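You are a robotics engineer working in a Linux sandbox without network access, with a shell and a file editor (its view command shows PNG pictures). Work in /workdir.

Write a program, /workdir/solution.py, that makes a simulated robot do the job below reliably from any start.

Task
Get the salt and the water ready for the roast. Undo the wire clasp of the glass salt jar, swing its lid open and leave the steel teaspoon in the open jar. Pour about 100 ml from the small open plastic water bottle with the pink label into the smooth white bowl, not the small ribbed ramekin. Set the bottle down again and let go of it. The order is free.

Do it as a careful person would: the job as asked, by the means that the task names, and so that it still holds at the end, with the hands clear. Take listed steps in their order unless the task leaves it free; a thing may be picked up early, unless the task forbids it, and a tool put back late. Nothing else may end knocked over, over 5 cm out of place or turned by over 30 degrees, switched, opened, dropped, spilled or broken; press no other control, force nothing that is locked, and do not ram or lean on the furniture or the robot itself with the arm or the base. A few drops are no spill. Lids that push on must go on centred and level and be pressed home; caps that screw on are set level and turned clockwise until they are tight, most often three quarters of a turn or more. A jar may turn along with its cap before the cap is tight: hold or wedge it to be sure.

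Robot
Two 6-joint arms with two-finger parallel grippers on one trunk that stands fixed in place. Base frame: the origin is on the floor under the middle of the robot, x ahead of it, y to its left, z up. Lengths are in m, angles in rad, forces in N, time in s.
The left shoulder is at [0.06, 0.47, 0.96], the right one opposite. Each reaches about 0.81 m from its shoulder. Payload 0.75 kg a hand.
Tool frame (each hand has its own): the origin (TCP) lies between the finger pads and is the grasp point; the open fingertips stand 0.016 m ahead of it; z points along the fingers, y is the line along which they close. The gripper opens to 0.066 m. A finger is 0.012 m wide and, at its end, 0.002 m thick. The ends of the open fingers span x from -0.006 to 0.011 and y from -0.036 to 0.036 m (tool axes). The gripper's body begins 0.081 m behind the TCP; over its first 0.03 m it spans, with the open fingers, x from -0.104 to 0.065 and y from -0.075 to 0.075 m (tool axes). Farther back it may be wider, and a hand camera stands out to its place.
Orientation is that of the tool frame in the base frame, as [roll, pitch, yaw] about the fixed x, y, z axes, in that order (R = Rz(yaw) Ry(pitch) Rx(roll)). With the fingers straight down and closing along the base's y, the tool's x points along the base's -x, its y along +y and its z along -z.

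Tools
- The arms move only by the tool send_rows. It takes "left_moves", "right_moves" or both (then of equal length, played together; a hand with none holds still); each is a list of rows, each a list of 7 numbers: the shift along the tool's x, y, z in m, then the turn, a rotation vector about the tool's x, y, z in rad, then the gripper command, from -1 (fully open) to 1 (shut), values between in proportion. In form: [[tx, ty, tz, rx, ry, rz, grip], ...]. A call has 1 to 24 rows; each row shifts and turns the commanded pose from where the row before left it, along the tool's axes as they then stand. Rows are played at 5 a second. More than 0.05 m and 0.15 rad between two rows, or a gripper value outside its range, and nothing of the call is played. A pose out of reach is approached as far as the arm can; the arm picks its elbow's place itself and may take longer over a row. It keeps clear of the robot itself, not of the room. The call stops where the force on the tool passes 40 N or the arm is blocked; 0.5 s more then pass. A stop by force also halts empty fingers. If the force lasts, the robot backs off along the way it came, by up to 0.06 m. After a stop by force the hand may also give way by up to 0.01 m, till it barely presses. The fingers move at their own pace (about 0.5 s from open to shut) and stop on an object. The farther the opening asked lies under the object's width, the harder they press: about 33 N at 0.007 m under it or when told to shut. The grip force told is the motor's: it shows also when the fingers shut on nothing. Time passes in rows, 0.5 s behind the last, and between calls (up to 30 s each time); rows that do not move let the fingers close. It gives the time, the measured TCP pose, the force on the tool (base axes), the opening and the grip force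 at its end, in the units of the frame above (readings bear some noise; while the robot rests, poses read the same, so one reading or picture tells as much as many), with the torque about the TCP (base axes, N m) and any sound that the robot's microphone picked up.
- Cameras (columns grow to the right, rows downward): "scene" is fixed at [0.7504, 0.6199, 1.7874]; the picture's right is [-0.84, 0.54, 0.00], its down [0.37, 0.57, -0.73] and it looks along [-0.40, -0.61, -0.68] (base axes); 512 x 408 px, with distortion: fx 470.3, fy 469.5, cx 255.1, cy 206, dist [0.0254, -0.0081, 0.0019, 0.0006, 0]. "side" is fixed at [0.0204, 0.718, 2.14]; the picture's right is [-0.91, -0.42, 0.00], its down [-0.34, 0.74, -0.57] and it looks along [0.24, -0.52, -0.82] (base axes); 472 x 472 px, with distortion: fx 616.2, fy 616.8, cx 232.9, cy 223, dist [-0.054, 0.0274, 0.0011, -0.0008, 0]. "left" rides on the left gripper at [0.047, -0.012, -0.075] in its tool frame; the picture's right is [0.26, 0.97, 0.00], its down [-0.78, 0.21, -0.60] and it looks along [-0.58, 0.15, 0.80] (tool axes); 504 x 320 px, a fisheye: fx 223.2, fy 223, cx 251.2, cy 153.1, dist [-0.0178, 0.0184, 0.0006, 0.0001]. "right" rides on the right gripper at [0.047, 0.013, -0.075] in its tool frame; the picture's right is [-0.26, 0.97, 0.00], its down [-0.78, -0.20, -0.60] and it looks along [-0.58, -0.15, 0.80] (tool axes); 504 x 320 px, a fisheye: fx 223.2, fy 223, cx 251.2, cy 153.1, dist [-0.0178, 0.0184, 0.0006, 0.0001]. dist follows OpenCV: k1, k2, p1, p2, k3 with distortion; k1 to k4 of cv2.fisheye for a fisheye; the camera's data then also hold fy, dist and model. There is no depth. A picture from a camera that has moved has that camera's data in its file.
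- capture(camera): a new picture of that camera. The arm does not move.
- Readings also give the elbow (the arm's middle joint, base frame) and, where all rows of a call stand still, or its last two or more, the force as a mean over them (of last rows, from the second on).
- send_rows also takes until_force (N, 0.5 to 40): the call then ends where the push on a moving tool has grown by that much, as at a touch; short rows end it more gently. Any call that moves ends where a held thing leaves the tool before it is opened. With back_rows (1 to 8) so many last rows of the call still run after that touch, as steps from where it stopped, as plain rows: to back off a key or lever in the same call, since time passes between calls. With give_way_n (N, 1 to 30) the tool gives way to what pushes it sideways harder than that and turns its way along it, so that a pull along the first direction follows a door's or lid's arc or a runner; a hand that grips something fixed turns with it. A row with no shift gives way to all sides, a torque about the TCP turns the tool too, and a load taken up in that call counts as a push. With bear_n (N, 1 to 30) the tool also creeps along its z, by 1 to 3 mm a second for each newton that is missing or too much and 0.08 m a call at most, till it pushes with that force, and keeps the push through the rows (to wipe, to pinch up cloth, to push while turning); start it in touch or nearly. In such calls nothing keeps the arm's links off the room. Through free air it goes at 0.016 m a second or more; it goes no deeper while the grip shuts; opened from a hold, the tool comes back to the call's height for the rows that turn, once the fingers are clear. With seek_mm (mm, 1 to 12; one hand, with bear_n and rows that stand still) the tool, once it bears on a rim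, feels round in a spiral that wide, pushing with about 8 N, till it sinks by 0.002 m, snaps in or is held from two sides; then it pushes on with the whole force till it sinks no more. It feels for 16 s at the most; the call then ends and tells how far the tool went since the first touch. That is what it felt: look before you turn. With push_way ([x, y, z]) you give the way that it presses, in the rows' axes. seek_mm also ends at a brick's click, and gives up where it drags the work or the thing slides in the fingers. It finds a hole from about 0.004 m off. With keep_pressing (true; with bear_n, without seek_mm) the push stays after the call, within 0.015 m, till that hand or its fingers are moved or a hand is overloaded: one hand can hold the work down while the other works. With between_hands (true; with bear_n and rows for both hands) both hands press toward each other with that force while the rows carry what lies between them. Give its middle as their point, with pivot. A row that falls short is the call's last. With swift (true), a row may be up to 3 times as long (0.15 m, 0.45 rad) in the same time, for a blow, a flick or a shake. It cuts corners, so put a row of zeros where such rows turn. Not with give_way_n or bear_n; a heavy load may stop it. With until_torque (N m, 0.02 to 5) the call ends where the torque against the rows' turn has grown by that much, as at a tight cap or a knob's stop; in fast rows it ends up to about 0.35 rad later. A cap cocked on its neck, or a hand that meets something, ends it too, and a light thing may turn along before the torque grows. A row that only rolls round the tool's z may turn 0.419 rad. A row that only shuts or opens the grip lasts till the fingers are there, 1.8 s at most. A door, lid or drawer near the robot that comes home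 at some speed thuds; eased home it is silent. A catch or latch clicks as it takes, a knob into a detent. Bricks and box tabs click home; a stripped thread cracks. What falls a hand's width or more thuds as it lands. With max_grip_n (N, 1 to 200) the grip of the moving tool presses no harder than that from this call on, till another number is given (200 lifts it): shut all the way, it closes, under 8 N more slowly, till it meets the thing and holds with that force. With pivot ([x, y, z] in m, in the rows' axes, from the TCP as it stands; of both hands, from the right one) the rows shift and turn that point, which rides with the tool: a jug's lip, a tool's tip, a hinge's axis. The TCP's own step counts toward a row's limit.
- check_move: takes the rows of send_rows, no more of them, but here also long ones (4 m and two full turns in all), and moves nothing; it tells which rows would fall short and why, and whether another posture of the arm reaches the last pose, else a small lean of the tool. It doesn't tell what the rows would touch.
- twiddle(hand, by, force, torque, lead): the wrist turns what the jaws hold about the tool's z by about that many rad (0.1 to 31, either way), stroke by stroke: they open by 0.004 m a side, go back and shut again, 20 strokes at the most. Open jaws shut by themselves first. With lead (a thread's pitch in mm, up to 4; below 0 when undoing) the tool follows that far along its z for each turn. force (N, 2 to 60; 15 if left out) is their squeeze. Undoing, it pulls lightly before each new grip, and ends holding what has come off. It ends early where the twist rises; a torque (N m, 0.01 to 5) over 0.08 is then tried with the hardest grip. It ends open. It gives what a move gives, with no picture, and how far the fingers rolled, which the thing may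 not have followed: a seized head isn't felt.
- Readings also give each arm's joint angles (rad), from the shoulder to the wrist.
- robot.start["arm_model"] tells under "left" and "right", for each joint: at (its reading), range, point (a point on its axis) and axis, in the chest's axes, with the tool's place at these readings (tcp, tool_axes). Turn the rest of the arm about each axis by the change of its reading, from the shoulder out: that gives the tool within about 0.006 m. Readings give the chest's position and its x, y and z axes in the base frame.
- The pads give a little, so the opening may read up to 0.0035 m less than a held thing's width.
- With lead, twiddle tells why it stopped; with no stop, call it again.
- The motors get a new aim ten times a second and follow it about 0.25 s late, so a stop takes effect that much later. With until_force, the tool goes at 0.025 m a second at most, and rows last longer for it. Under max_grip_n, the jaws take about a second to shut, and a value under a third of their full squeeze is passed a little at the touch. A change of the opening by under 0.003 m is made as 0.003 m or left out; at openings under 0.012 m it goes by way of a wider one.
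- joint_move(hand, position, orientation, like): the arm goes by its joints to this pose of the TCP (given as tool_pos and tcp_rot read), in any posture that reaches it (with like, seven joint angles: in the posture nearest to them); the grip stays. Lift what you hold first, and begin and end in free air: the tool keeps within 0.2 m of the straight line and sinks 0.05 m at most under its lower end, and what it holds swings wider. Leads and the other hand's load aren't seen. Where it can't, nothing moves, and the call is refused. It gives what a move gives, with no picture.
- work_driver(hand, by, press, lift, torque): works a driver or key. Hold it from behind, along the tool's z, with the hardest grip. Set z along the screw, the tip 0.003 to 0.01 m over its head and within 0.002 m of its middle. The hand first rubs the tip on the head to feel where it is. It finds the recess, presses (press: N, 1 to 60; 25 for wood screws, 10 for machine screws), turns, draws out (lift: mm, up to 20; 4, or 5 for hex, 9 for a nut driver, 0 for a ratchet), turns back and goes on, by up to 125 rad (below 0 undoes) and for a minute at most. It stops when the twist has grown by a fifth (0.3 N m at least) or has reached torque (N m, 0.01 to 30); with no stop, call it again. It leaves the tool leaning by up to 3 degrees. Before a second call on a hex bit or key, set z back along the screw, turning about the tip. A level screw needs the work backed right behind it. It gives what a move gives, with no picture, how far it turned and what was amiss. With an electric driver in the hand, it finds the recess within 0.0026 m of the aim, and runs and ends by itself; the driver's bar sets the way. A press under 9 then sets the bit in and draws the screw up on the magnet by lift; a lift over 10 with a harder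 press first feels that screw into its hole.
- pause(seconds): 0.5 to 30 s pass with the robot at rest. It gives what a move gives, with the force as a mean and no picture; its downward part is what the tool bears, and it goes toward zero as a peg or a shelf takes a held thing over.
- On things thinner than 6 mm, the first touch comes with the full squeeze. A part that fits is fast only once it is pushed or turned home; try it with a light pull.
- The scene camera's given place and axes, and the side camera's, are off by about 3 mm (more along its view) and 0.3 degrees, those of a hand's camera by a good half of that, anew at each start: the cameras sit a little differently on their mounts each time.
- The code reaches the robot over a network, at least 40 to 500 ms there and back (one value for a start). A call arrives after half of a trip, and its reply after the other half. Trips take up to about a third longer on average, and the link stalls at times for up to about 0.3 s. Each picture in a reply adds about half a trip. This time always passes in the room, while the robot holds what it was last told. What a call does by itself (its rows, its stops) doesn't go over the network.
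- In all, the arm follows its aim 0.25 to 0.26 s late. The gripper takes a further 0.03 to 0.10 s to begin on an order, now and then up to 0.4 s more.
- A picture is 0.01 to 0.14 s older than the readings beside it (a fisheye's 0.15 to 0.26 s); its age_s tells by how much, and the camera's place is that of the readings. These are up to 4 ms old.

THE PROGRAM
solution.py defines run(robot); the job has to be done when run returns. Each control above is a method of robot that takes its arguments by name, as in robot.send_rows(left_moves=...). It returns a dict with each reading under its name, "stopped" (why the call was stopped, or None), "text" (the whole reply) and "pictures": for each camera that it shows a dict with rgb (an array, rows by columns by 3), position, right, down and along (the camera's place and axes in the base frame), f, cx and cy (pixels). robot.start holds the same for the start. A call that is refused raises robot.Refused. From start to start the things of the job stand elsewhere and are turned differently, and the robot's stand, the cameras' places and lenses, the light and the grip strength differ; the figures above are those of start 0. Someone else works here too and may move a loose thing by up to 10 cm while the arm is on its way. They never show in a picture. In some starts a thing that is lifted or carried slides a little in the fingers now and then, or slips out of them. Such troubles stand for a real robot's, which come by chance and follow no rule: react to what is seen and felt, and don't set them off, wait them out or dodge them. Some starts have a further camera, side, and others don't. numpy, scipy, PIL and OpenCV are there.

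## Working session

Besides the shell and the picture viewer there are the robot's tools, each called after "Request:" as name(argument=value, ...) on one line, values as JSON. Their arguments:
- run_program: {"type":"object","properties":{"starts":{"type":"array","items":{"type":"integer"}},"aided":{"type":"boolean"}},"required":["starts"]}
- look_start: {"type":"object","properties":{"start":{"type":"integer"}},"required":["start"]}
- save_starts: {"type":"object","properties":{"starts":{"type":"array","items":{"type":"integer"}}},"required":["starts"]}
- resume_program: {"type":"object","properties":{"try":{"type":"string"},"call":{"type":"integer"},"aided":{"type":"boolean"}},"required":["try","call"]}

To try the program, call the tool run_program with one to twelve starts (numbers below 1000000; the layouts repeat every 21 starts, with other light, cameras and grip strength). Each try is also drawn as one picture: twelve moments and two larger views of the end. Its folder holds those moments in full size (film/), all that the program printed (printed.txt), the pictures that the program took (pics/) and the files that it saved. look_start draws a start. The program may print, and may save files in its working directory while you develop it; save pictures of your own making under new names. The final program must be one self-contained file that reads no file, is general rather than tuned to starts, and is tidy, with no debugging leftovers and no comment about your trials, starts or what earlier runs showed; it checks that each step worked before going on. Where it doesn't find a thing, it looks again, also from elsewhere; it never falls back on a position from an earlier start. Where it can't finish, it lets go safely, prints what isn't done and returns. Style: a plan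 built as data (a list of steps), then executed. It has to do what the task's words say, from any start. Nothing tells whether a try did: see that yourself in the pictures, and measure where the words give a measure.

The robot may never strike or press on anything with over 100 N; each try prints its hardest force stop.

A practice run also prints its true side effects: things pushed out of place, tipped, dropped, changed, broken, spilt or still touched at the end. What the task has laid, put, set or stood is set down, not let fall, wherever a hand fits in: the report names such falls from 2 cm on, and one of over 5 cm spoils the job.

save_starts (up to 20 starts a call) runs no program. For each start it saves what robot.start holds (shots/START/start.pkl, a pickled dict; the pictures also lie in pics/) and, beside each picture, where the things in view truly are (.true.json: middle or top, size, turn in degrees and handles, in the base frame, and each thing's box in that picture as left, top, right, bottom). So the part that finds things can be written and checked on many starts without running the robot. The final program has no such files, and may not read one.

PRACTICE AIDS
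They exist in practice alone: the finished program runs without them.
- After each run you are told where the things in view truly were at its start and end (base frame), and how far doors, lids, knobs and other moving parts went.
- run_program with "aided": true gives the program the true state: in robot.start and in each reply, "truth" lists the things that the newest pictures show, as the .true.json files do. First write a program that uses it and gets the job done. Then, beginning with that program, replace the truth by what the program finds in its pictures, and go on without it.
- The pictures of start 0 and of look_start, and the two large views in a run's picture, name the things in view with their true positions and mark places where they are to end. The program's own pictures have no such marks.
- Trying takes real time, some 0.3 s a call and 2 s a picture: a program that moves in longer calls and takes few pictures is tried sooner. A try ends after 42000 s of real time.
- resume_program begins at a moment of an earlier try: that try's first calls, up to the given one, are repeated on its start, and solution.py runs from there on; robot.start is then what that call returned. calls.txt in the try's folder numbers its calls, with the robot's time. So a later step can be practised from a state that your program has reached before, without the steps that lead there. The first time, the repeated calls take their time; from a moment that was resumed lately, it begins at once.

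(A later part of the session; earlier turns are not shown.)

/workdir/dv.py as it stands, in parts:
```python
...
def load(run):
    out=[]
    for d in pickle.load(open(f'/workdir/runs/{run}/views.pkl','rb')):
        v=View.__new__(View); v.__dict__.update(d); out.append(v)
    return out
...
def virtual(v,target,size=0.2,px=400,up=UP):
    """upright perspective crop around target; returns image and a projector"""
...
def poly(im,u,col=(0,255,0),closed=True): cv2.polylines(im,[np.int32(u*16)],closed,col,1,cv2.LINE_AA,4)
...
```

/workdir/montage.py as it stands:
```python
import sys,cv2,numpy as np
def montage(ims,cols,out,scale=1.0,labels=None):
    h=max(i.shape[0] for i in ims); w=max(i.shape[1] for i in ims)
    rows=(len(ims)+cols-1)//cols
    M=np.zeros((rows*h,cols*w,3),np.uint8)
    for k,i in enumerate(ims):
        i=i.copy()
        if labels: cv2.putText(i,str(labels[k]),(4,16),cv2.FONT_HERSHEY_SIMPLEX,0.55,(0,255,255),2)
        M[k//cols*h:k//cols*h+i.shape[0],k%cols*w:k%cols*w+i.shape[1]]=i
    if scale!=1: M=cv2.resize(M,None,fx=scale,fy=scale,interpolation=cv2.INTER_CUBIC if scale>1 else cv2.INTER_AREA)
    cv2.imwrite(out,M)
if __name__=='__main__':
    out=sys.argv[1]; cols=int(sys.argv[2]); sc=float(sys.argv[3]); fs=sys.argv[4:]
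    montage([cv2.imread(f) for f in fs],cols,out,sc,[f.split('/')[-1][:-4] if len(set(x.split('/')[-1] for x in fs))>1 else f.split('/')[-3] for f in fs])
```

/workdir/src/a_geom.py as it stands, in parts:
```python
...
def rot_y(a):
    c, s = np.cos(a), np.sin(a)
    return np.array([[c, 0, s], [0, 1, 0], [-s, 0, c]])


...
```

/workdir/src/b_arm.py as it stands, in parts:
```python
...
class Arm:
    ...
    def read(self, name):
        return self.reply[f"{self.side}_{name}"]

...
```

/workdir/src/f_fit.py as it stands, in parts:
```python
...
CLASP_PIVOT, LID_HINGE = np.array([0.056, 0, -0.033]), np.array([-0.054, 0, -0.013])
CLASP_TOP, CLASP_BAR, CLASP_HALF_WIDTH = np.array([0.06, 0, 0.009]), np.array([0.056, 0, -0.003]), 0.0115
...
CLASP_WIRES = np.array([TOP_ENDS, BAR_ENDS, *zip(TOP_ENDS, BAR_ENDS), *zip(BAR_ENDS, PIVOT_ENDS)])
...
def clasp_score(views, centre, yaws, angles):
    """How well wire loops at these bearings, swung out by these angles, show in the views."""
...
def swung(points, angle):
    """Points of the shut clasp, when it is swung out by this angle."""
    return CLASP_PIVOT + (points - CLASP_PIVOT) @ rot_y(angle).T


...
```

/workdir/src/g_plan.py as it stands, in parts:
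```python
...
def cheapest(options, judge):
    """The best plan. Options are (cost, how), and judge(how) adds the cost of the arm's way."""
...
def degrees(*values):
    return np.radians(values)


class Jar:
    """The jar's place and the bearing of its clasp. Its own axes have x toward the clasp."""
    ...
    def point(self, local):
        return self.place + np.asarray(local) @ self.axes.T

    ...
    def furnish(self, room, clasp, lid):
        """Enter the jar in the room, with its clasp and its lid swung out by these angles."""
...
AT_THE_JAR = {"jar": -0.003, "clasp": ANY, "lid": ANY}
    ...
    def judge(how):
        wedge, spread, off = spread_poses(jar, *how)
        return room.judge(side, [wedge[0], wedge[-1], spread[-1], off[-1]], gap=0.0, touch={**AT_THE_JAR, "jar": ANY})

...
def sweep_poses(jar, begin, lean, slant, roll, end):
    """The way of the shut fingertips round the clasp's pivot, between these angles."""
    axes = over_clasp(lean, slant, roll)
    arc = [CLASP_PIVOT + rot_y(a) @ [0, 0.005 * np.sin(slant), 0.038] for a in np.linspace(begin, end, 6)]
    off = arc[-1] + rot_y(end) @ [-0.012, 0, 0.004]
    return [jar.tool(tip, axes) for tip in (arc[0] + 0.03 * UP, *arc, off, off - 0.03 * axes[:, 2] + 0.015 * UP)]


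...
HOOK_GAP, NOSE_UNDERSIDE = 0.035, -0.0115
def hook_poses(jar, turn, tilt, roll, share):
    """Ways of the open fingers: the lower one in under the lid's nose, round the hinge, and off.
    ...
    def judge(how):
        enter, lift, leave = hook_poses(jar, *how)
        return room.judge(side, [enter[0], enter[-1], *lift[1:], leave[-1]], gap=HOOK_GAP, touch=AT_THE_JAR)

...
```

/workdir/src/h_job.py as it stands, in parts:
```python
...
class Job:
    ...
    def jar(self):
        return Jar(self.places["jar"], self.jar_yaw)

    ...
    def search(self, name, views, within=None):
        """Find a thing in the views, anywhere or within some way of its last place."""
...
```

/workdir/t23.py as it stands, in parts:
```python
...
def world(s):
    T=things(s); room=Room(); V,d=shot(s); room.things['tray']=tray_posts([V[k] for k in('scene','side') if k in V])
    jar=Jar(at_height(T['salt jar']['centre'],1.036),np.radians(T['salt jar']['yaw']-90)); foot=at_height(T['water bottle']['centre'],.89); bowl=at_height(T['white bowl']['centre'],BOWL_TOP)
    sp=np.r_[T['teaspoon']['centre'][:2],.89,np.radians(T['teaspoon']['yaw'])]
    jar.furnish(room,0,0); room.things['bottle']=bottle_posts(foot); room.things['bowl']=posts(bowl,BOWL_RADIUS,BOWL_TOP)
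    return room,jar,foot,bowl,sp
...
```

```bash
cd /workdir && cat src/k_spoon.py; sed -n '/^SPOON_GAP/,$p' src/g_plan.py
```

```text
# ---------------------------------------------------------------- the spoon

SPOON_GAPS, RELAY_COST, LEANING = (0.0009, 0.013), 1.0, 0.155


def spoon_spots(job):
    """Poses in which the spoon can be laid on the bare counter, each with a cost for lying near other things."""
    others = np.vstack([v for k, v in job.room.things.items() if k != "counter"])
    spots = []
    for spot, yaw in itertools.product(GRID[::15, ::15][job.bare[::15, ::15] > 0.02], degrees(*range(0, 360, 45))):
        pose = np.r_[spot, TABLE, yaw]
        line = along_spoon(pose)
        if cell_values(job.bare, line).min() > 0.02:
            room = apart(np.column_stack([line + 0.04 * UP, [0.02] * len(line)]), others)
            spots += [(12 * max(0.06 - room, 0), pose)] * bool(room > 0.012)
    return spots


def plan_spoon(job):
    """The arm that stands the spoon in the jar and, where that helps, an arm that first lays it at a better spot."""
    room, spoon = job.room, job.places["spoon"]
    standing = {side: then_standing(room, side, job.jar) for side in job.arms}
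    direct = cheapest([(0.2 * (side != job.arm.side), (side, None, None)) for side in job.arms],
                      lambda how: plan_pinch(room, how[0], spoon, standing[how[0]])[:2])
    if direct.cost < RELAY_COST + 0.5:
        return direct
    taking = {side: [(cost + judge_pinch(room, side, spoon, how)[0], how) for cost, how in PINCHES] for side in job.arms}
    taking = {side: sorted(option for option in options if option[0] < np.inf)[:12] for side, options in taking.items()}
    bringing = {side: [(cost + standing[side](how), how) for cost, how in PINCHES if how[1] == 0 and how[3] == PINCH_USUAL]
                for side in job.arms}

    def least(options):
        return min(options, default=[np.inf])[0]

    def judge(how):
        second, first, spot = how
        cost, path, _ = plan_pinch(room, second, spot, lambda _: 0, bringing[second])
        if path:
            cost += plan_pinch(room, first, spot, lambda _: 0, taking[first]).cost
        return cost - least(taking[first]) - least(bringing[second]), path

    def remoteness(spot, side):
        return 1.5 * max(np.linalg.norm(spot[:3] - SHOULDER[side]) - 0.5, 0)

    relays = [(RELAY_COST + least(taking[first]) + least(bringing[second]) + 0.2 * (first != second) + cost
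               + remoteness(spot, first) + remoteness(spot, second), (second, first, spot))
              for cost, spot in spoon_spots(job) for first, second in itertools.product(job.arms, job.arms)]
    relay = cheapest(sorted((r for r in relays if r[0] < direct.cost), key=lambda r: r[0])[:700], judge)
    return min(direct, relay, key=lambda plan: plan.cost)


def check_spoon(job):
    if not SPOON_GAPS[0] < job.arm.read("finger_gap") < SPOON_GAPS[1]:
        raise Trouble("the spoon is not in the fingers")


def take_spoon(job, sequel):
    job.locate("spoon")
    arm, spoon = job.arm, job.places["spoon"]
    plan = need(plan_pinch(job.room, arm.side, spoon, sequel), "take the spoon")
    note("pinch", plan.cost, np.degrees(plan.how[:3]), plan.how[3])
    job.go(plan.path[0])
    arm.settle(*pinch_poses(spoon, *plan.how)[0])
    spoon, score = fit_spoon([arm.look()], spoon, 0.006)
    note("spoon at hand", spoon, score, spoon - job.places["spoon"])
    if score < 0.25:
        raise Trouble("the spoon is no longer where it was seen")
    job.put("spoon", spoon)
    _, (p, axes), raised = pinch_poses(spoon, *plan.how)
    arm.set_grip(opening(SPOON_GAP))
    arm.move(p + 0.013 * UP, axes, step=0.01, within=0.0008)
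    arm.touch_down()
    note("down", arm.pose()[0] - p, arm.read("contact_force"))
    arm.set_grip(SHUT, 6, max_grip_n=200)
    note("gap", arm.read("finger_gap") * 1000)
    check_spoon(job)
    job.load, job.held, job.pinch = "spoon", spoon_in_hand(plan.how[0], *plan.how[2:]), plan.how
    arm.move(*raised, step=0.01, within=0.005)
    check_spoon(job)


def lay_spoon(job, spot):
    arm = job.arm
    _, path = judge_pinch(job.room, arm.side, spot, job.pinch)
    if path is None:
        raise Trouble("there is no free way to lay the spoon down")
    over, (p, axes), _ = pinch_poses(spot, *job.pinch)
    job.go(path[-1])
    job.put("spoon", spot)
    check_spoon(job)
    arm.move(p + 0.008 * UP, axes, step=0.01)
    arm.follow([(p, axes)], step=0.003, rest=2)
    arm.set_grip(opening(SPOON_GAP), 4)
    job.load = None
    arm.move(*over, step=0.01, within=0.005)


def lower_spoon(job):
    """Stand the held spoon in the jar, once the jar is seen to be where it was."""
    arm = job.arm
    views = job.views_of(job.jar.point(MOUTH), 0.22, [(75, 0)])
    check_spoon(job)
    note("jar before spoon", views and fit_open_jar(views, job.places["jar"], 0.008), job.places["jar"])
    if views and fit_open_jar(views, job.places["jar"], 0.008)[1] < 0.2:
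        raise Trouble("the jar is no longer where it was seen")
    plan = need(plan_stand(job.room, arm.side, job.jar, job.held), "stand the spoon in the jar")
    note("stand", plan.cost, plan.how)
    (over, deep, down), away = stand_poses(job.held, job.jar, *plan.how)
    job.go(plan.path[0])
    arm.settle(*over)
    check_spoon(job)
    arm.move(*deep, step=0.01, within=0.003)
    arm.follow([down], step=0.005, rest=2)
    note("in", arm.pose()[0] - down[0], arm.read("contact_force"))
    check_spoon(job)
    arm.set_grip(opening(LET_GO_GAP), 5)
    job.load = None
    arm.move(*away, step=0.01, within=0.005)


def spoon_in_jar(job):
    """Whether the spoon's handle shows in the jar, from one set of views or from a second."""
    kind = KINDS["jar"]
    job.room.things["spoon"] = posts(job.places["jar"], 0.06, job.places["jar"][2] + 0.025)
    score = leaning_spoon(job.locate("jar"), job.places["jar"])
    note("leaning", score)
    if score < LEANING:
        views = job.views_of(job.places["jar"], kind.distance, kind.directions, 0.8)
        score = leaning_spoon(views, job.places["jar"]) if views else score
        note("leaning", score)
    return score > LEANING


def stand_spoon(job):
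    if job.load == "spoon":
        lay_spoon(job, job.places["spoon"])
    side, helper, spot = need(plan_spoon(job), "take the spoon to the jar").how
    note("spoon plan", side, helper, spot)
    if helper:
        job.use(helper)
        take_spoon(job, then_laying(job.room, helper, spot))
        lay_spoon(job, spot)
    job.use(side)
    if job.studied != side:
        study_jar(job)
    take_spoon(job, then_standing(job.room, side, job.jar))
    lower_spoon(job)
    if not spoon_in_jar(job):
        del job.room.things["spoon"]
        raise Trouble("the spoon does not show in the jar")
SPOON_GAP, LET_GO_GAP = 0.023, 0.016
JAR_FLOOR = -0.137  # from the jar's place; the spoon sinks through the salt down to it


def along_spoon(spoon):
    """Spots on the counter under the spoon, from end to end."""
    return spoon[:3] + np.outer([-0.055, -0.02, 0.02, 0.055], heading(spoon[3]))


def pinch_poses(spoon, pitch, cant, roll, along):
    """The hand over the spoon's handle and round it, with the fingertips just off the counter."""
    axes = rot_z(spoon[3]) @ rot([cant, 0, 0]) @ tilted(0, pitch, roll)
    tip = spoon[:3] + rot_z(spoon[3]) @ [along, 0, 0.009] + axes[:, 2] * 0.005
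    p = tip - axes @ FINGERTIP
    p = p + axes[:, 2] / axes[2, 2] * (spoon[2] + 0.001 - placed(finger_balls(0.008), p, axes)[:, 2].min())
    return [(p - 0.03 * axes[:, 2] + 0.015 * UP, axes), (p, axes), (p + 0.06 * UP, axes)]


def spoon_in_hand(pitch, roll, along):
    """The spoon's tip and its axes (x toward the tip) in tool axes. A canted pinch turns it square to the fingers."""
    p, axes = pinch_poses(np.zeros(4), pitch, 0, roll, along)[1]
    return (SPOON[-1] - p) @ axes, axes.T


def spoon_balls(grip):
    tip, axes = grip
    return np.column_stack([tip - np.outer([0.012, 0.028, 0.055, 0.085, 0.11, 0.135], axes[:, 0]),
                            [0.012, 0.015, 0.006, 0.006, 0.006, 0.006]])


def stand_poses(grip, jar, azimuth, lean, spin, short):
    """The spoon over the jar's mouth, and this far short of its floor with the tip leaning toward the azimuth."""
    tip, axes = grip
    tool = rot_z(azimuth) @ rot_y(np.pi - lean) @ rot_z(spin) @ rot_y(-np.pi / 2) @ axes.T
    over = jar.point(MOUTH + 0.025 * UP) + heading(azimuth) * 0.02 * np.tan(lean)
    down = jar.point([0, 0, JAR_FLOOR + short]) + heading(azimuth) * 0.052 * np.tan(lean)
    poses = [(spot - tool @ tip, tool) for spot in (over, 0.2 * over + 0.8 * down, down)]
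    return poses, (poses[-1][0] - 0.035 * tool[:, 2] + 0.015 * UP, tool)


STANDS = [(1.5 * abs(lean - 0.4) + 0.1 * abs(spin) + 50 * (short - 0.016), (azimuth, lean, spin, short))
          for azimuth in degrees(*range(0, 360, 24)) for lean in degrees(8, 16, 23)
          for spin in degrees(*range(-180, 180, 20)) for short in (0.016, 0.026, 0.036, 0.046)]


def plan_stand(room, side, jar, grip):
    def judge(how):
        way, off = stand_poses(grip, jar, *how)
        if not postures(side, *way[0]) or apart(placed(finger_balls(LET_GO_GAP), *way[-1]), room.things["jar"]) < 0.004:
            return np.inf, None
        cost, path = room.judge(side, [way[0], way[-1], off], gap=LET_GO_GAP, touch={"jar": 0.004})
        if path and room.clearance(side, path[:2], 0.006, spoon_balls(grip), {"jar": ANY}).min() < 0.006:
            return np.inf, None
        return cost, path

    return cheapest(STANDS, judge)


PINCH_USUAL = -0.031  # from the spoon's middle
PINCHES = [(0.8 * (pitch - 0.2) ** 2 + (cant / 0.3) ** 2 + cost, (pitch, cant, roll, along))
           for pitch in degrees(*range(-50, 51, 10)) for cant in degrees(0, -10, 10, -20, 20, -30, 30, -40, 40)
           for roll in (0, np.pi) for along, cost in ((PINCH_USUAL, 0), (-0.012, 0.3), (0.012, 0.6))]


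def judge_pinch(room, side, spoon, how):
    return room.judge(side, pinch_poses(spoon, *how), gap=SPOON_GAP, touch={"counter": ANY, "jar": 0.005})


def plan_pinch(room, side, spoon, sequel, pinches=PINCHES):
    """How to take the spoon. sequel(how) is the cost of what the arm is to do with it then."""
    def judge(how):
        cost, path = judge_pinch(room, side, spoon, how)
        return (cost + sequel(how), path) if path else (cost, path)

    return cheapest(pinches, judge)


def then_standing(room, side, jar):
    @functools.cache
    def cost(pitch, roll, along):
        return plan_stand(room, side, jar, spoon_in_hand(pitch, roll, along)).cost if along < 0 else np.inf

    return lambda how: cost(how[0], *how[2:])


def then_laying(room, side, place):
    return lambda how: judge_pinch(room, side, place, how)[0]
```

```bash
cd /workdir && sed -n '/^class Arm/,$p' src/b_arm.py; grep -h 'touch down\| down ' runs/032_start45/notes.txt | cut -c1-80 | head -30; for r in 027 028 032; do for f in runs/${r}_*/notes.txt; do echo -n "$f: "; grep -h 'wedged\|under' $f | sed 's/.*wedged \([-0-9.]*\) \[.* \(.*\)\].*/w\1:\2/; s/.*under \[\(.*\)\].*/U(\1)/' | tr '\n' ' '; echo; done; done | cut -c1-200
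```

```text
class Arm:
    """One arm, steered in true joint angles: its readings plus the offsets that calibration finds."""

    def __init__(self, robot, side):
        self.robot, self.side, self.reply = robot, side, robot.start
        self.offset, self.mount = np.zeros(6), np.zeros(6)
        self.grip = OPEN
        self.way = np.zeros(6)
        self.trim = -SAG
        self.goal = self.readings()
        self.aim = forward(side, self.goal)
        self.mounted = View(robot.start["pictures"][side], side).told, self.aim

    def read(self, name):
        return self.reply[f"{self.side}_{name}"]

    def readings(self):
        """The joint angles as read, sharpened by the finer reading of the tool's pose."""
        q = np.delete(np.array(self.read("joint angles"), float), 2) * JOINT_SIGN[self.side]
        axes = Rotation.from_euler("xyz", self.read("tcp_rot")).as_matrix()
        exact = posture_near(self.side, np.array(self.read("tool_pos"), float), axes, q)
        return q if exact is None or np.abs(exact - q).max() > 0.006 else exact

    def joints(self):
        return self.readings() + self.offset

    def pose(self):
        return forward(self.side, self.joints())

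    def target(self):
        """The pose that the arm was last sent to."""
        return forward(self.side, self.goal + self.offset)

    def _order(self, q):
        """The joint command that brings the arm to q, with friction and sag made up for."""
        step = q - self.offset - self.goal
        self.way = np.where(np.abs(step) > 0.001, np.sign(step), self.way)
        self.goal = q - self.offset
        return np.clip(self.goal + self.trim + self.way * HALF_PLAY, JOINT_LOW + 0.02, JOINT_HIGH - 0.02)

    def _rows(self, q):
        rows = []
        for p, axes in between(self.aim, forward(self.side, self._order(q)), 0.049, 0.148):
            rows.append([*self.aim[1].T @ (p - self.aim[0]), *rotvec(self.aim[1].T @ axes), self.grip])
            self.aim = p, axes
        return rows

    def _stopped(self):
        if self.reply["stopped"]:
            self.goal, self.way = self.readings(), np.zeros(6)
            self.aim = forward(self.side, self.goal + self.trim)
        return self.reply["stopped"]

    def _stopped_by_friction(self):
        return "passed its limit" in (self.reply["stopped"] or "") and self.goal[2] < STRETCHED

    def _send(self, path, rest, options):
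        rows = [row for q in path for row in self._rows(q)]
        rows += [[0.0] * 6 + [self.grip]] * rest
        for part in np.array_split(np.array(rows), -(-len(rows) // 24)):
            self.reply = self.robot.send_rows(**{f"{self.side}_moves": part.tolist()}, **options)
            if self._stopped():
                break

    def play(self, path, rest=1, **options):
        """Go through true joint angles, about one a row. Returns why it stopped, or None."""
        for _ in range(3):
            self._send(path, rest, options)
            if not self._stopped_by_friction():
                break
            if len(path):
                reached = np.abs(np.array(path) - self.joints()).sum(1).argmin()
                ahead = [self.joints(), *path[reached:]]
                path = [q for a, b in zip(ahead, ahead[1:]) for q in np.linspace(a, b, 4)[1:]]
        return self.reply["stopped"]

    def path_through(self, poses, step=0.02, turn=0.08):
        q, start, path = self.goal + self.offset, self.target(), []
        for end in poses:
            for p, axes in between(start, end, step, turn):
                last, q = q, posture_near(self.side, p, axes, q)
                if q is None or np.abs(q - last).max() > 0.6:
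                    raise Trouble(f"the {self.side} arm cannot follow the way")
                path.append(q)
            start = end
        return path

    def follow(self, poses, step=0.02, turn=0.08, **options):
        return self.play(self.path_through(poses, step, turn), **options)

    def _joint_move(self, q):
        before, order = self.goal, self._order(q)
        p, axes = forward(self.side, order)
        try:
            self.reply = self.robot.joint_move(
                hand=self.side, position=p.tolist(), orientation=Rotation.from_matrix(axes).as_euler("xyz").tolist(),
                like=np.insert(order * JOINT_SIGN[self.side], 2, 0.0).tolist())
        except self.robot.Refused:
            self.goal = before
            return self.play(np.linspace(before + self.offset, q, 13)[1:])
        self.aim = p, axes
        return self._stopped()

    def swing(self, q):
        """Go to q by the joints, through free air."""
        for share in (1, 0.25, 0.1):
            start = self.goal + self.offset
            n = int(np.abs((q - start) / (share * LONGEST_SWING)).max()) + 1
            stopped = any(self._joint_move(goal) for goal in np.linspace(start, q, n + 1)[1:])
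            if not self._stopped_by_friction():
                break
        if stopped:
            raise Trouble(f"the {self.side} arm was stopped on its way: {self.reply['stopped']}")
        self.play([])
        self.learn()

    def learn(self):
        """In free air, take what the arm misses its goal by into the trim."""
        self.trim = np.clip(self.trim + self.goal - self.readings(), -0.08, 0.08)
        self.goal = self.readings()

    def settle(self, p, axes, within=0.0012, tries=4):
        """Close in on a nearby pose in free air."""
        for _ in range(tries):
            self.learn()
            now = self.pose()
            if np.linalg.norm(now[0] - p) < within and np.linalg.norm(rotvec(now[1].T @ axes)) < 0.012:
                break
            self.follow([(p, axes)])
        else:
            self.learn()

    def move(self, p, axes=None, step=0.02, within=0.0012):
        """Go straight to a pose through free air."""
        axes = self.target()[1] if axes is None else axes
        stopped = self.follow([(p, axes)], step)
        if stopped:
            raise Trouble(f"the {self.side} hand was stopped on its way: {stopped}")
        self.settle(p, axes, within)

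    def touch_down(self):
        """Lower the hand until it has begun to sink and then sinks no more."""
        (p, axes), start, sunk = self.target(), self.pose()[0][2], 0.0
        for drop in np.arange(0.003, 0.034, 0.003):
            self.follow([(p - drop * UP, axes)], rest=2)
            before, sunk = sunk, start - self.pose()[0][2]
            note("touch down", drop * 1000, sunk * 1000)
            if drop - sunk > 0.014 or (sunk > 0.002 and sunk - before < 0.0003):
                break

    def set_grip(self, grip, rows=3, **options):
        self.grip = grip
        self.play([], rest=rows, **options)
        return self.read("finger_gap")

    def look(self):
        """A picture from the hand, with the true poses of the camera and the tool."""
        view = View(self.robot.capture(camera=self.side)["pictures"][self.side], self.side)
        (eye, eye_axes), (p, axes) = self.mounted
        change = view.told[1] @ eye_axes.T
        view.joints = posture_near(self.side, view.told[0] + change @ (p - eye), change @ axes, self.readings())
        if view.joints is None or np.abs(view.joints - self.readings()).max() > 0.02:
            view.joints = self.readings()
        mask_hand(view)
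        self.place(view)
        return view

    def place(self, view):
        view.tool = forward(self.side, view.joints + self.offset)
        view.p, view.axes = true_camera(view, self.offset, self.mount)


601 v141 t820 touch down 3.000 4.068
602 v141 t821 touch down 6.000 4.352
602 v141 t821 down [0.0007 -0.002 0.0118] (4.500 -2.500 5.200)
651 v152 t888 touch down 3.000 2.033
652 v152 t889 touch down 6.000 3.319
653 v152 t890 touch down 9.000 5.809
654 v152 t892 touch down 12.000 9.320
655 v152 t893 touch down 15.000 12.524
656 v152 t895 touch down 18.000 14.629
657 v152 t896 touch down 21.000 14.707
657 v152 t896 down [0.0019 -0.0001 -0.0021] (10.700 -9.900 16.600)
707 v163 t964 touch down 3.000 3.802
708 v163 t966 touch down 6.000 6.583
709 v163 t967 touch down 9.000 8.184
710 v163 t968 touch down 12.000 11.906
711 v163 t970 touch down 15.000 12.978
712 v163 t971 touch down 18.000 12.955
712 v163 t971 down [0.0019 -0.0008 -0.0002] (10.200 -9.800 17.100)
runs/027_start22/notes.txt: w0.000:-0.0024 U(-0.0004 -0.0011 0.0019) 
runs/027_start26/notes.txt: w0.000:-0.0031 U(-0.0008 -0 -0.0012) 
runs/027_start29/notes.txt: w0.000:-0.0002 U(-0.0002 0.0002 0.0034) 
runs/027_start32/notes.txt: w0.000:-0.0017 U(-0.0016 0.0011 0.0003) 
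runs/028_start43/notes.txt: w0.000:-0.0015 U(-0.0001 -0.0008 0.0042) 
runs/028_start44/notes.txt: w0.000:-0.0048 U(0.0007 0.0012 0.0016) 
runs/028_start46/notes.txt: w0.000:0.0038 w-0.002:0.0018 U(0.0002 -0.0005 0) 
runs/028_start53/notes.txt: w0.000:-0.0007 U(-0.0006 -0.0002 0.0009) 
runs/028_start55/notes.txt: w0.000:-0.0003 U(-0.0004 -0.0005 0.0003) 
runs/028_start60/notes.txt: w0.000:-0.0011 U(0.0009 -0.0007 0.0002) 
runs/032_start124/notes.txt: w0.000:0.0143 w-0.002:0.0045 w0.002:0.0108 w0.000:0.0072 w0.000:0.0111 w-0.002:0.0032 w0.002:0.0008 w0.000:0.0066 w-0.002:0.0056 w0.002:0.0032 U(0.001 -0.0009 0.0093) 
runs/032_start42/notes.txt: w0.000:-0.0019 U(0.0006 0.0009 0.0004) 
runs/032_start45/notes.txt: w0.000:0.0072 w-0.002:0.0041 w0.002:0.0027 w0.000:0.0003 U(0.0012 0.0011 0.0063) U(0.0008 -0.001 0.0018) 
runs/032_start47/notes.txt: w0.000:-0.0003 U(-0.0023 0.0005 0.0039) 
runs/032_start48/notes.txt: w0.000:-0.0019 U(-0.0008 0.0005 0.0033) 
runs/032_start49/notes.txt: w0.000:0.0033 w-0.002:0.0062 w0.002:0.0058 w0.000:0.0053 U(0.0011 -0.0004 0.0012) 
runs/032_start50/notes.txt: w0.000:0.0017 U(0.0003 -0.0002 0.0053) 
runs/032_start51/notes.txt: w0.000:0.0003 U(-0.0019 -0.0014 0.0025) 
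```

```bash
cd /workdir && cat > t66.py <<'E'
import glob,re,sys
for f in sorted(sum((glob.glob(f'runs/{r}_start*/notes.txt') for r in sys.argv[1:]),[])):
    L=open(f).read().split('\n'); jar=None; out=f[5:-10]; plan=''; last='start'
    for l in L:
        if ' arms ' in l: plan=min(re.findall(r'\(([0-9.]+) \(([^)]*)\)',l),key=lambda x:float(x[0]),default=('',''))
        for k in('wedged','swept','under','spoon plan'):
            if ' '+k+' ' in l and k!=last: last=k; out+=' |'+k[:2]+(' '+plan[0][:3]+'('+' '.join('%.0f'%(float(x)*57.3) if i<3 else x[:4] for i,x in enumerate(plan[1].split()))+')' if k in('wedged','under') else '')
        m=re.search(r'truth jar \[(.*)\]',l)
        if m:
            v=list(map(float,m[1].split()))
            if jar is None: jar=v
            else: out+=' %.0fmm/%.0f/%.0f'%(1000*((v[0]-jar[0])**2+(v[1]-jar[1])**2)**.5,(v[3]-jar[3]+180)%360-180,v[4])
    print(out)
E
python3 t66.py 027 028 032 | cut -c1-230
```

```text
027_start22 |we 0.8(0 5 90) 2mm/2/0 |sw |un 1.3(-60 75 90 0.25) |sp
027_start26 |we 1.4(0 -15 -90) 3mm/-2/0 |sw |un 0.1(80 75 90 1) |sp
027_start29 |we 1.6(-5 0 -90) |sw |un 0.0(-60 75 90 1) |sp
027_start32 |we 0.5(0 0 -90) 2mm/-2/0 |sw |un 0.3(80 85 90 1) |sp
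028_start43 |we 0.9(0 5 90) 2mm/2/0 |sw |un 1.3(-60 75 90 0.25) |sp
028_start44 |we 2.9(0 -25 -90) 2mm/0/0 4mm/1/0 |sw |un 0.0(80 75 -90 1) |sp
028_start46 |we 2.5(0 -25 -90) 3mm/-2/0 |sw |un 1.8(30 85 90 0.25) |sp
028_start53 |we 0.5(0 0 -90) |sw |un 0.3(80 75 90 1) |sp 2mm/-3/1
028_start55 |we 0.5(0 0 90) |sw |un 0.1(80 75 90 1) |sp
028_start60 |we 1.6(0 15 90) |sw |un 0.0(-70 75 -90 1) |sp
032_start124 |we 11.(30 50 -90) 3mm/-4/0 5mm/-8/0 |un 3.0(-90 65 -90 0.25) 5mm/-6/1 11mm/-27/0 |sp
032_start42 |we 0.5(0 0 -90) 2mm/-1/0 4mm/-3/0 |sw |un 0.2(80 75 90 1) |sp
032_start45 |we 2.5(0 -25 -90) 3mm/0/2 7mm/-6/3 10mm/-7/6 5mm/-10/0 |sw |un 0.0(60 75 -90 1) |sp
032_start47 |we 1.4(0 -15 -90) |sw |un 0.0(80 75 90 1) |sp
032_start48 |we 1.2(0 -10 90) 2mm/-2/0 |sw |un 0.4(80 85 90 1) |sp
032_start49 |we 1.8(0 20 90) 2mm/4/0 2mm/2/1 |sw 4mm/3/0 |un 0.5(-70 65 90 1) |sp
032_start50 |we 1.9(-5 0 -90) 4mm/0/0 |sw |un 0.1(-60 75 90 1) |sp
032_start51 |we 2.1(0 20 90) |sw 3mm/-1/0 |un 0.7(-80 85 -90 1) |sp
```

```bash
cd /workdir && grep -n -A14 '^def finger_balls' src/d_room.py; cat > t67.py <<'E'
from dv import *
jar=Jar(np.zeros(3),0.0)
def finger(sign,gap=HOOK_GAP):
    P=[]
    for d in np.arange(0,.06,.002):
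        for x in np.linspace(-.001-.2*d,.010+.2*d,7):
            for y in(gap/2,gap/2+.002+.36*d): P.append([x,sign*y,.016-d])
    return np.array(P)
def inside(P,L):
    q=LID_HINGE+(P-LID_HINGE)@rot_y(-L); r=np.hypot(q[:,0],q[:,1])
    return (((r<.046)&(q[:,2]>-.016)&(q[:,2]<.005))|((q[:,0]>0)&(q[:,0]<.058)&(abs(q[:,1])<.007)&(q[:,2]>-.0115)&(q[:,2]<-.0035))).any()
for how in((80,75,90,1),(-60,75,90,.25),(30,85,90,.25),(-90,65,-90,.25),(-110,65,90,.25),(-110,65,90,0),(-100,55,90,.5),(-70,65,90,1),(0,75,90,.5),(0,75,90,0)):
    h=(*np.radians(how[:3]),how[3]); enter,lift,leave=hook_poses(jar,*h); sg=-np.sign(enter[0][1][2,1]); out=str(how).ljust(22)
    for p,ax in lift[3:]+leave:
        lo,hi=(p+finger(s)@ax.T for s in(sg,-sg)); Ls=np.arange(0,150)
        a=[L for L in Ls if inside(lo,np.radians(L))]; b=[L for L in Ls if inside(hi,np.radians(L))]
        out+=' %s/%s'%('%d'%a[-1] if a else '-','%d'%b[0] if b else '-')
    print(out)
E
python3 t67.py | cut -c1-200
```

```text
31:def finger_balls(gap):
32-    one = FINGER_BALLS + [0, gap / 2, 0, 0]
33-    return np.vstack([one, one * [1, -1, 1, 1]])
34-
35-
36-def apart(balls, things):
37-    """The least room between any of the balls and any of the posts near them."""
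38-    spots = balls.reshape(-1, 4)[:, :2]
39-    things = things[(np.maximum(spots.min(0) - things[:, :2], things[:, :2] - spots.max(0)).max(1) < things[:, 2] + 0.11)]
40-    b = balls[..., None, :]
41-    aside = np.hypot(b[..., 0] - things[:, 0], b[..., 1] - things[:, 1]) - things[:, 2]
42-    above = np.maximum(b[..., 2] - things[:, 3], things[:, 4] - b[..., 2])
43-    room = np.hypot(np.maximum(aside, 0), np.maximum(above, 0)) + np.minimum(np.maximum(aside, above), 0)
44-    return (room - b[..., 3]).min((-1, -2), initial=1.0)
45-
(80, 75, 90, 1)        42/56 56/70 70/84 84/98 98/112 112/126 -/- -/-
(-60, 75, 90, 0.25)    39/- 53/- 66/- 80/- 94/- 107/- 105/- -/-
(30, 85, 90, 0.25)     40/- 53/- 67/- 80/- 94/- 107/- 105/- -/-
(-90, 65, -90, 0.25)   41/- 55/- 67/- 79/- 93/- 107/- -/- -/-
(-110, 65, 90, 0.25)   44/- 55/- 69/- 83/- -/- -/- -/- -/-
(-110, 65, 90, 0)      40/- 55/- -/- -/- -/- -/- -/- -/-
(-100, 55, 90, 0.5)    43/- 57/- 70/- 81/- 95/- 109/- -/- -/-
(-70, 65, 90, 1)       41/55 55/69 69/84 84/98 98/112 112/126 -/- -/-
(0, 75, 90, 0.5)       39/- 53/- 67/- 80/- 94/- 107/- -/- -/-
(0, 75, 90, 0)         38/- 51/- 64/- 77/- 90/- 103/- 101/- 83/-
```

```bash
cd /workdir && sed -n 60,145p src/f_fit.py; cat dv.py | cut -c1-200 | head -60
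```

```text
def is_open(views, place):
    return rim_score(views, place[None], 0.001)[0] > ring_score(views, place[None], 0.001)[0]


# Points of the jar, from its place: x runs toward the clasp.
CLASP_PIVOT, LID_HINGE = np.array([0.056, 0, -0.033]), np.array([-0.054, 0, -0.013])
CLASP_TOP, CLASP_BAR, CLASP_HALF_WIDTH = np.array([0.06, 0, 0.009]), np.array([0.056, 0, -0.003]), 0.0115
SEAL_MIDDLE, SEAL = np.array([0.0, 0.0, -0.017]), (0.0385, 0.049)
JAR_RADIUS, LID_RADIUS, LID_TOP = 0.049, 0.046, 0.005
TOP_ENDS, BAR_ENDS, PIVOT_ENDS = (point + np.outer([-width, width], [0, CLASP_HALF_WIDTH, 0])
                                  for point, width in ((CLASP_TOP, 0.85), (CLASP_BAR, 1), (CLASP_PIVOT, 1)))
CLASP_WIRES = np.array([TOP_ENDS, BAR_ENDS, *zip(TOP_ENDS, BAR_ENDS), *zip(BAR_ENDS, PIVOT_ENDS)])


def seal_score(views, place, yaws, angles):
    """How well the white seal of a lid shows that is swung open by these angles."""
    turn, swing = rot(np.outer(yaws, UP)), rot(np.outer(angles, [0, -1, 0]))
    middle = LID_HINGE + swing @ (SEAL_MIDDLE - LID_HINGE)
    return ring_score(views, place + (turn @ middle[..., None])[..., 0], 0.0018, SEAL, turn @ swing)


def fit_lid(views, place):
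    """The jar's bearing and the angle of its open lid, and how clearly that shows."""
    rough, _ = climb(lambda g: seal_score(views, place, *g.T), [0, 1.75], [np.pi, 0.5], (91, 11), 1)
    return climb(lambda g: seal_score(views, place, *g.T), rough, [0.07, 0.1], 5, 3)


def clasp_score(views, centre, yaws, angles):
    """How well wire loops at these bearings, swung out by these angles, show in the views."""
    side = np.array([0, CLASP_HALF_WIDTH, 0])
    top, bar = CLASP_TOP - CLASP_PIVOT, CLASP_BAR - CLASP_PIVOT
    loop = np.vstack([np.linspace(top - 0.7 * side, top + 0.7 * side, 7), np.linspace(bar - side, bar + side, 7),
                      np.linspace(top + 0.9 * side, bar / 2 + side, 7), np.linspace(top - 0.9 * side, bar / 2 - side, 7)])
    swung = CLASP_PIVOT + loop @ np.swapaxes(rot(np.outer(angles, [0, 1, 0])), 1, 2)
    points = centre + swung @ np.swapaxes(rot(np.outer(yaws, UP)), 1, 2)
    total = seen = 0
    for view in views:
        back, pixels = view.p - points, view.project(points)
        nearest = ((centre - points)[..., :2] * back[..., :2]).sum(-1) / (back[..., :2] ** 2).sum(-1)
        passing = points + back * np.clip(nearest, 0, np.maximum((centre[2] - points[..., 2]) / back[..., 2], 0))[..., None]
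        clear = shown(view, pixels) & (np.linalg.norm((passing - centre)[..., :2], axis=-1) > JAR_RADIUS - 0.002)
        total, seen = total + (pick(view.wires, pixels) * clear).sum(1), seen + clear.sum(1)
    return total / (seen + 0.3 * len(loop))


def find_clasp(views, centre, angle):
    """The bearing at which the clasp shows best, swung out by this angle."""
    yaws = np.radians(np.arange(360.0))
    scores = clasp_score(views, centre, yaws, np.full(360, angle))
    return yaws[ndimage.gaussian_filter1d(scores, 1.5, mode="wrap").argmax()]


def fit_clasp(views, centre, yaw):
    """The bearing of the clasp and the angle by which it is swung out, and how clearly that shows."""
    return climb(lambda g: clasp_score(views, centre, *g.T), [yaw, 1.3], [0.2, 1.3], (11, 41), 2)


def swung(points, angle):
    """Points of the shut clasp, when it is swung out by this angle."""
    return CLASP_PIVOT + (points - CLASP_PIVOT) @ rot_y(angle).T


def fit_gap(view, jar, clasp):
    """The jar's place, moved across the line of sight till one close view shows the clasp and the lid there."""
    across = np.linalg.svd([jar.point(CLASP_BAR) - view.p])[2][1:]
    wires, front = jar.point(swung(CLASP_WIRES, clasp)), heading(jar.yaw + np.linspace(-0.8, 0.8, 24))

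    def score(g):
        shifts = (g @ across)[:, None]
        edges = [rise(view, view.shade, *(jar.place + shifts + (radius + s * inward) * front for s in (1, -1)), 0.15)
                 for radius, inward in zip(LID_RING, (0.001, -0.001))]
        return streak(view, wires[:, 0] + shifts, wires[:, 1] + shifts, 0.0022).mean(1) + np.mean(edges, (0, 2))

    best, value = climb(score, [0, 0], [0.005, 0.005], 11, 3)
    return jar.place + best @ across, value


# The bowl: its place is the middle of its rim.

def fit_bowl(views, start, reach=0.024):
    def score(centres, apart):
        inner, outer = (centres[:, None] + circle((0, 0), BOWL_RADIUS + s * apart, 0) for s in (-1.5, 1.5))
        return np.mean([rise(v, v.shade, inner, outer, 0.2).mean(1) for v in views], 0)
    return fit(score, start, [reach, reach, reach / 4])
import sys,glob,re
src=''.join(open(f).read() for f in sorted(glob.glob('/workdir/src/[a-y]_*.py')))
exec(compile(src,'src','exec'))
import pickle
from montage import montage
np.set_printoptions(precision=4,suppress=True,linewidth=170)
def load(run):
    out=[]
    for d in pickle.load(open(f'/workdir/runs/{run}/views.pkl','rb')):
        v=View.__new__(View); v.__dict__.update(d); out.append(v)
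    return out
def tr(v,name):
    for t in v.truth or []:
        if t['name']==name: return t
def virtual(v,target,size=0.2,px=400,up=UP):
    """upright perspective crop around target; returns image and a projector"""
    z=unit(target-v.p); x=unit(np.cross(z,up)); y=np.cross(z,x); d=np.linalg.norm(target-v.p)
    g=(np.arange(px)-px/2+.5)*size/px
    P=target+g[None,:,None]*x+g[:,None,None]*y
    u=v.project(P).astype(np.float32)
    im=cv2.remap(np.ascontiguousarray(v.rgb[...,::-1]),u[...,0],u[...,1],cv2.INTER_CUBIC)
    def pr(X):
        w=np.asarray(X)-v.p; return np.stack([w@x,w@y],-1)/(w@z)[...,None]*d*px/size+px/2-.5
    return im,pr
def poly(im,u,col=(0,255,0),closed=True): cv2.polylines(im,[np.int32(u*16)],closed,col,1,cv2.LINE_AA,4)
def dots(im,u,col=(0,0,255),r=2):
    for p in np.reshape(u,(-1,2)): cv2.circle(im,tuple(np.int32(p*16)),r*16,col,-1,cv2.LINE_AA,4)
import json
def pic(run,i):
    f=glob.glob(f'/workdir/runs/{run}/pics/%03d_*.png'%i)[0]; d=json.load(open(f[:-3]+'json')); d['rgb']=cv2.imread(f)[...,::-1]
    return View(d,f[:-4].split('_')[-1])
def shot(s):
    d=pickle.load(open(f'/workdir/shots/{s}/start.pkl','rb')); return {k:View(p,k) for k,p in d['pictures'].items()},d
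RUNS=['015_start19']+['016_start%d'%s for s in range(106,116)]
def truths(V):
    T={}
    for v in V:
        for t in v.truth or []: T[t['name']]=t
    return T
def pic_arm(run,i,offset,mount=np.zeros(6),like=None):
    v=pic(run,i); m=1 if v.name=='right' else -1
    C=np.array([[-0.2588*m,0.9659,0],[-0.777,-0.208*m,-0.594],[-0.574,-0.154*m,0.804]]).T; u,_,vt=np.linalg.svd(C); C=u@vt
    if 'ref' not in pic_arm.__dict__:
        d=shot(0)[1]; pic_arm.ref={}
        for s in('left','right'):
            w=View(d['pictures'][s],s); A=Rotation.from_euler('xyz',d[s+'_tcp_rot']).as_matrix(); pic_arm.ref[s]=((w.p-d[s+'_tool_pos'])@A,A.T@w.axes)
    e,C=pic_arm.ref[v.name]; A=v.axes@C.T; p=v.p-A@e
    v.joints=posture_near(v.name,p,A,np.zeros(6) if like is None else like); v.p,v.axes=true_camera(v,offset,mount); v.tool=forward(v.name,v.joints+offset)
    return v
CLASP_DOWN=np.radians(125)
```

```bash
cd /workdir && cat > t68.py <<'E'
from dv import *
V=load('032_start124')
ims=[]
for (a,b),place,est in(((68,74),[0.6089,-0.1008,1.038],(348.3,14.3)),((82,88),[0.6073,-0.1016,1.039],(336.4,18.25))):
    vs=[v for v in V[a:b] if v.name=='right']; place=np.array(place)
    Y=np.radians(np.arange(-30,1,2.))
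    print(len(vs),'yaw',np.degrees(Y).round())
    for ang in(0,8,16,24): print(ang,clasp_score(vs,place,Y,np.full(len(Y),np.radians(ang))).round(2))
    jar=Jar(place,np.radians(est[0]))
    for v in vs:
        im,pr=virtual(v,jar.point(CLASP_BAR),.1,300)
        for w in jar.point(swung(CLASP_WIRES,np.radians(est[1]))): poly(im,pr(w),closed=False)
        ims.append(im)
cv2.imwrite('m.png',np.vstack([np.hstack(ims[:5]),np.hstack(ims[5:10])]))
E
python3 t68.py | cut -c1-150
```

```text
5 yaw [-30. -28. -26. -24. -22. -20. -18. -16. -14. -12. -10.  -8.  -6.  -4.  -2.   0.]
0 [0.13 0.17 0.18 0.18 0.18 0.18 0.17 0.21 0.24 0.22 0.16 0.15 0.16 0.17 0.17 0.15]
8 [0.21 0.19 0.19 0.2  0.2  0.2  0.2  0.18 0.27 0.31 0.2  0.16 0.17 0.17 0.17 0.17]
16 [0.18 0.17 0.19 0.21 0.24 0.27 0.29 0.31 0.32 0.44 0.41 0.26 0.25 0.23 0.22 0.19]
24 [0.13 0.15 0.15 0.14 0.12 0.12 0.12 0.11 0.1  0.17 0.24 0.16 0.11 0.11 0.13 0.12]
5 yaw [-30. -28. -26. -24. -22. -20. -18. -16. -14. -12. -10.  -8.  -6.  -4.  -2.   0.]
0 [0.13 0.12 0.1  0.11 0.11 0.14 0.14 0.12 0.16 0.13 0.12 0.12 0.13 0.12 0.1  0.1 ]
8 [0.14 0.16 0.12 0.1  0.1  0.1  0.1  0.07 0.08 0.08 0.06 0.07 0.1  0.1  0.08 0.08]
16 [0.29 0.31 0.26 0.22 0.2  0.21 0.23 0.18 0.2  0.21 0.16 0.13 0.14 0.12 0.11 0.09]
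24 [0.07 0.08 0.08 0.13 0.18 0.18 0.16 0.1  0.09 0.13 0.07 0.05 0.11 0.13 0.13 0.12]
```

View /workdir/m.png

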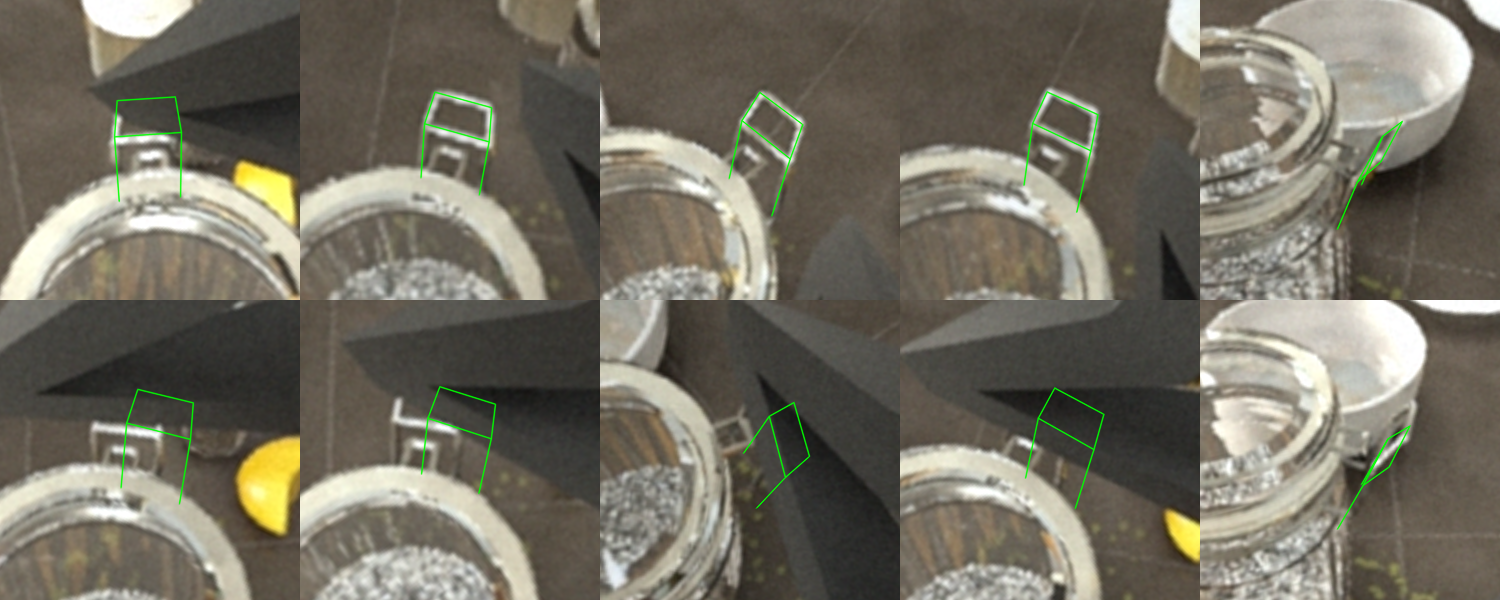

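```bash
cd /workdir && sed -n '/^class Room/,$p' src/d_room.py
```

```text
class Room:
    """What stands on the counter, each thing as upright posts (x, y, radius, top, bottom)."""

    def __init__(self):
        self.things = {"counter": posts((0, 0), 9.0, TABLE), "back row": posts((BACK_ROW + 50, 0), 50.0, 2.0)}

    def clearance(self, side, path, gap=WIDEST, load=NO_BALLS, touch=()):
        """The arm's least room at each posture. touch tells how near fingers and load may come to some things."""
        elbow, wrist, p, axes = map(np.array, zip(*(links(side, q) for q in path)))
        forearm = np.insert(np.linspace(elbow, wrist, 7, axis=1)[:, :-1], 3, 0.036, -1)
        body = np.concatenate([forearm, placed(HAND_BALLS, p, axes)], 1)
        ends = placed(np.vstack([finger_balls(gap), load]), p, axes)
        other = posts(SHOULDER[side] * [1, -1, 1] + [0.08, 0, 0], 0.17, 2.0)
        room = apart(body, np.vstack([other, *self.things.values()]))
        room = np.minimum(room, apart(ends, np.vstack([v for k, v in self.things.items() if k not in touch])))
        for name in touch:
            if touch[name] > ANY:
                room = np.where(apart(ends, self.things[name]) < touch[name], -1.0, room)
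        return room

    def judge(self, side, poses, mass=0.0, **hand):
        """The cost of the best way of the arm through these poses, and its postures there."""
        best = np.inf, None
        if not postures(side, *poses[-1]):
            return best
        for q in postures(side, *poses[0]):
            path = [q]
            for pose in poses[1:]:
                q = posture_near(side, *pose, path[-1])
                if q is None or np.abs(q - path[-1]).max() > 1.2:
                    break
                path.append(q)
            else:
                cost = strain(path, mass)
                if cost < best[0]:
                    room = self.clearance(side, path, **hand).min()
                    cost += 50 * max(0.025 - room, 0) if room > 0.008 else np.inf
                    best = min(best, (cost, path), key=lambda way: way[0])
        return best

    def route(self, side, start, goal, upright=None, **hand):
        """Postures to swing through from start to goal. upright is a tool direction to keep pointing up."""
        ends = np.array([start, goal])
        at_ends = self.clearance(side, ends, **hand)

        def free(path):
            """Near its ends a way may be as tight as they are."""
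            if upright is not None and min((forward(side, q)[1] @ upright)[2] for q in path) < 0.75:
                return False
            eased = at_ends - 0.003 + 0.03 * np.abs(path[:, None] - ends).max(-1)
            return (self.clearance(side, path, **hand) >= np.minimum(eased.min(1), margin)).all()

        def free_leg(a, b):
            return free(np.linspace(stops[a], stops[b], 3 + int(np.abs((stops[b] - stops[a]) / LONGEST_SWING).max() * 16)))

        for margin, scattered in ((0.03, 0), (0.018, 40), (0.01, 80)):
            stops = np.array([start, goal, *(q for q in stops_between(side, start, goal, scattered) if free(q[None]))])
            tips = np.array([forward(side, q)[0] for q in stops])
            lengths = (np.abs((stops[:, None] - stops) / LONGEST_SWING).max(-1) + 0.2
                       + (10 if "load" in hand else 2) * np.linalg.norm(tips[:, None] - tips, axis=-1)
                       + 8 * np.maximum(1.0 - stops[:, 2], 0))
            way = shortest_way(lengths, functools.cache(free_leg))
            if way:
                return stops[way]
        raise Trouble(f"the {side} arm has no free way to where it is needed")

    def viewpoint(self, side, like, target, distance, elevation, azimuth, **hand):
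        """A posture from which the hand's camera sees the target, from about that direction."""
        options = []
        for turn, drop, roll in itertools.product(np.radians([0, 20, -20, 45, -45, 75, -75]),
                                                  np.radians([0, 12, -12, 25, 40]), np.radians(range(-180, 180, 30))):
            gaze = tilted(azimuth + turn + np.pi, np.pi / 2 - min(elevation - drop, np.pi / 2), roll)
            axes = gaze @ rot_y(PAST_FINGERTIPS if hand else BETWEEN_FINGERS)
            options += [(abs(turn) * np.cos(elevation) + abs(drop) + 0.04 * np.abs(q - like).sum() + max(1 - q[2], 0), q)
                        for q in postures(side, target - distance * gaze[:, 2] - axes @ EYE, axes, 0.08)
                        if abs(q[4]) > 0.15 and q[2] > 0.35]
        options.sort(key=lambda option: option[0])
        return next((q for _, q in options if self.clearance(side, [q], **hand)[0] > 0.025), None)
```

```bash
cd /workdir && cat > t69.py <<'E'
from t23 import *
room,jar0,foot,bowl,sp=world(19)
for turn in(0,-8):
  jar=Jar(jar0.place,jar0.yaw+np.radians(turn)); jar.furnish(room,.3,0)
  for end in(90,75,60,45):
    p=cheapest([(((lean + 0.15) / 0.8) ** 2 + 0.3 * slant**2, (.12, lean, slant, roll, np.radians(end)))
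                     for lean in degrees(*range(-30, 71, 10)) for slant in degrees(*range(-80, 81, 10))
                     for roll in degrees(0, -90, 90, 180)],
                    lambda how: room.judge('right', sweep_poses(jar, *how), gap=0.0, touch={**AT_THE_JAR, "jar": 0.001}))
    print(turn,end,f(p,5),flush=True)
E
timeout 550 python3 t69.py | cut -c1-150
```

```text
0 90   -                           
0 75   -                           
0 60   -                           
0 45  2.7     7   30   50   90   45
-8 90   -                           
-8 75   -                           
-8 60  2.0     7   20   60  180   60
-8 45  1.5     7   20   60  180   45
```

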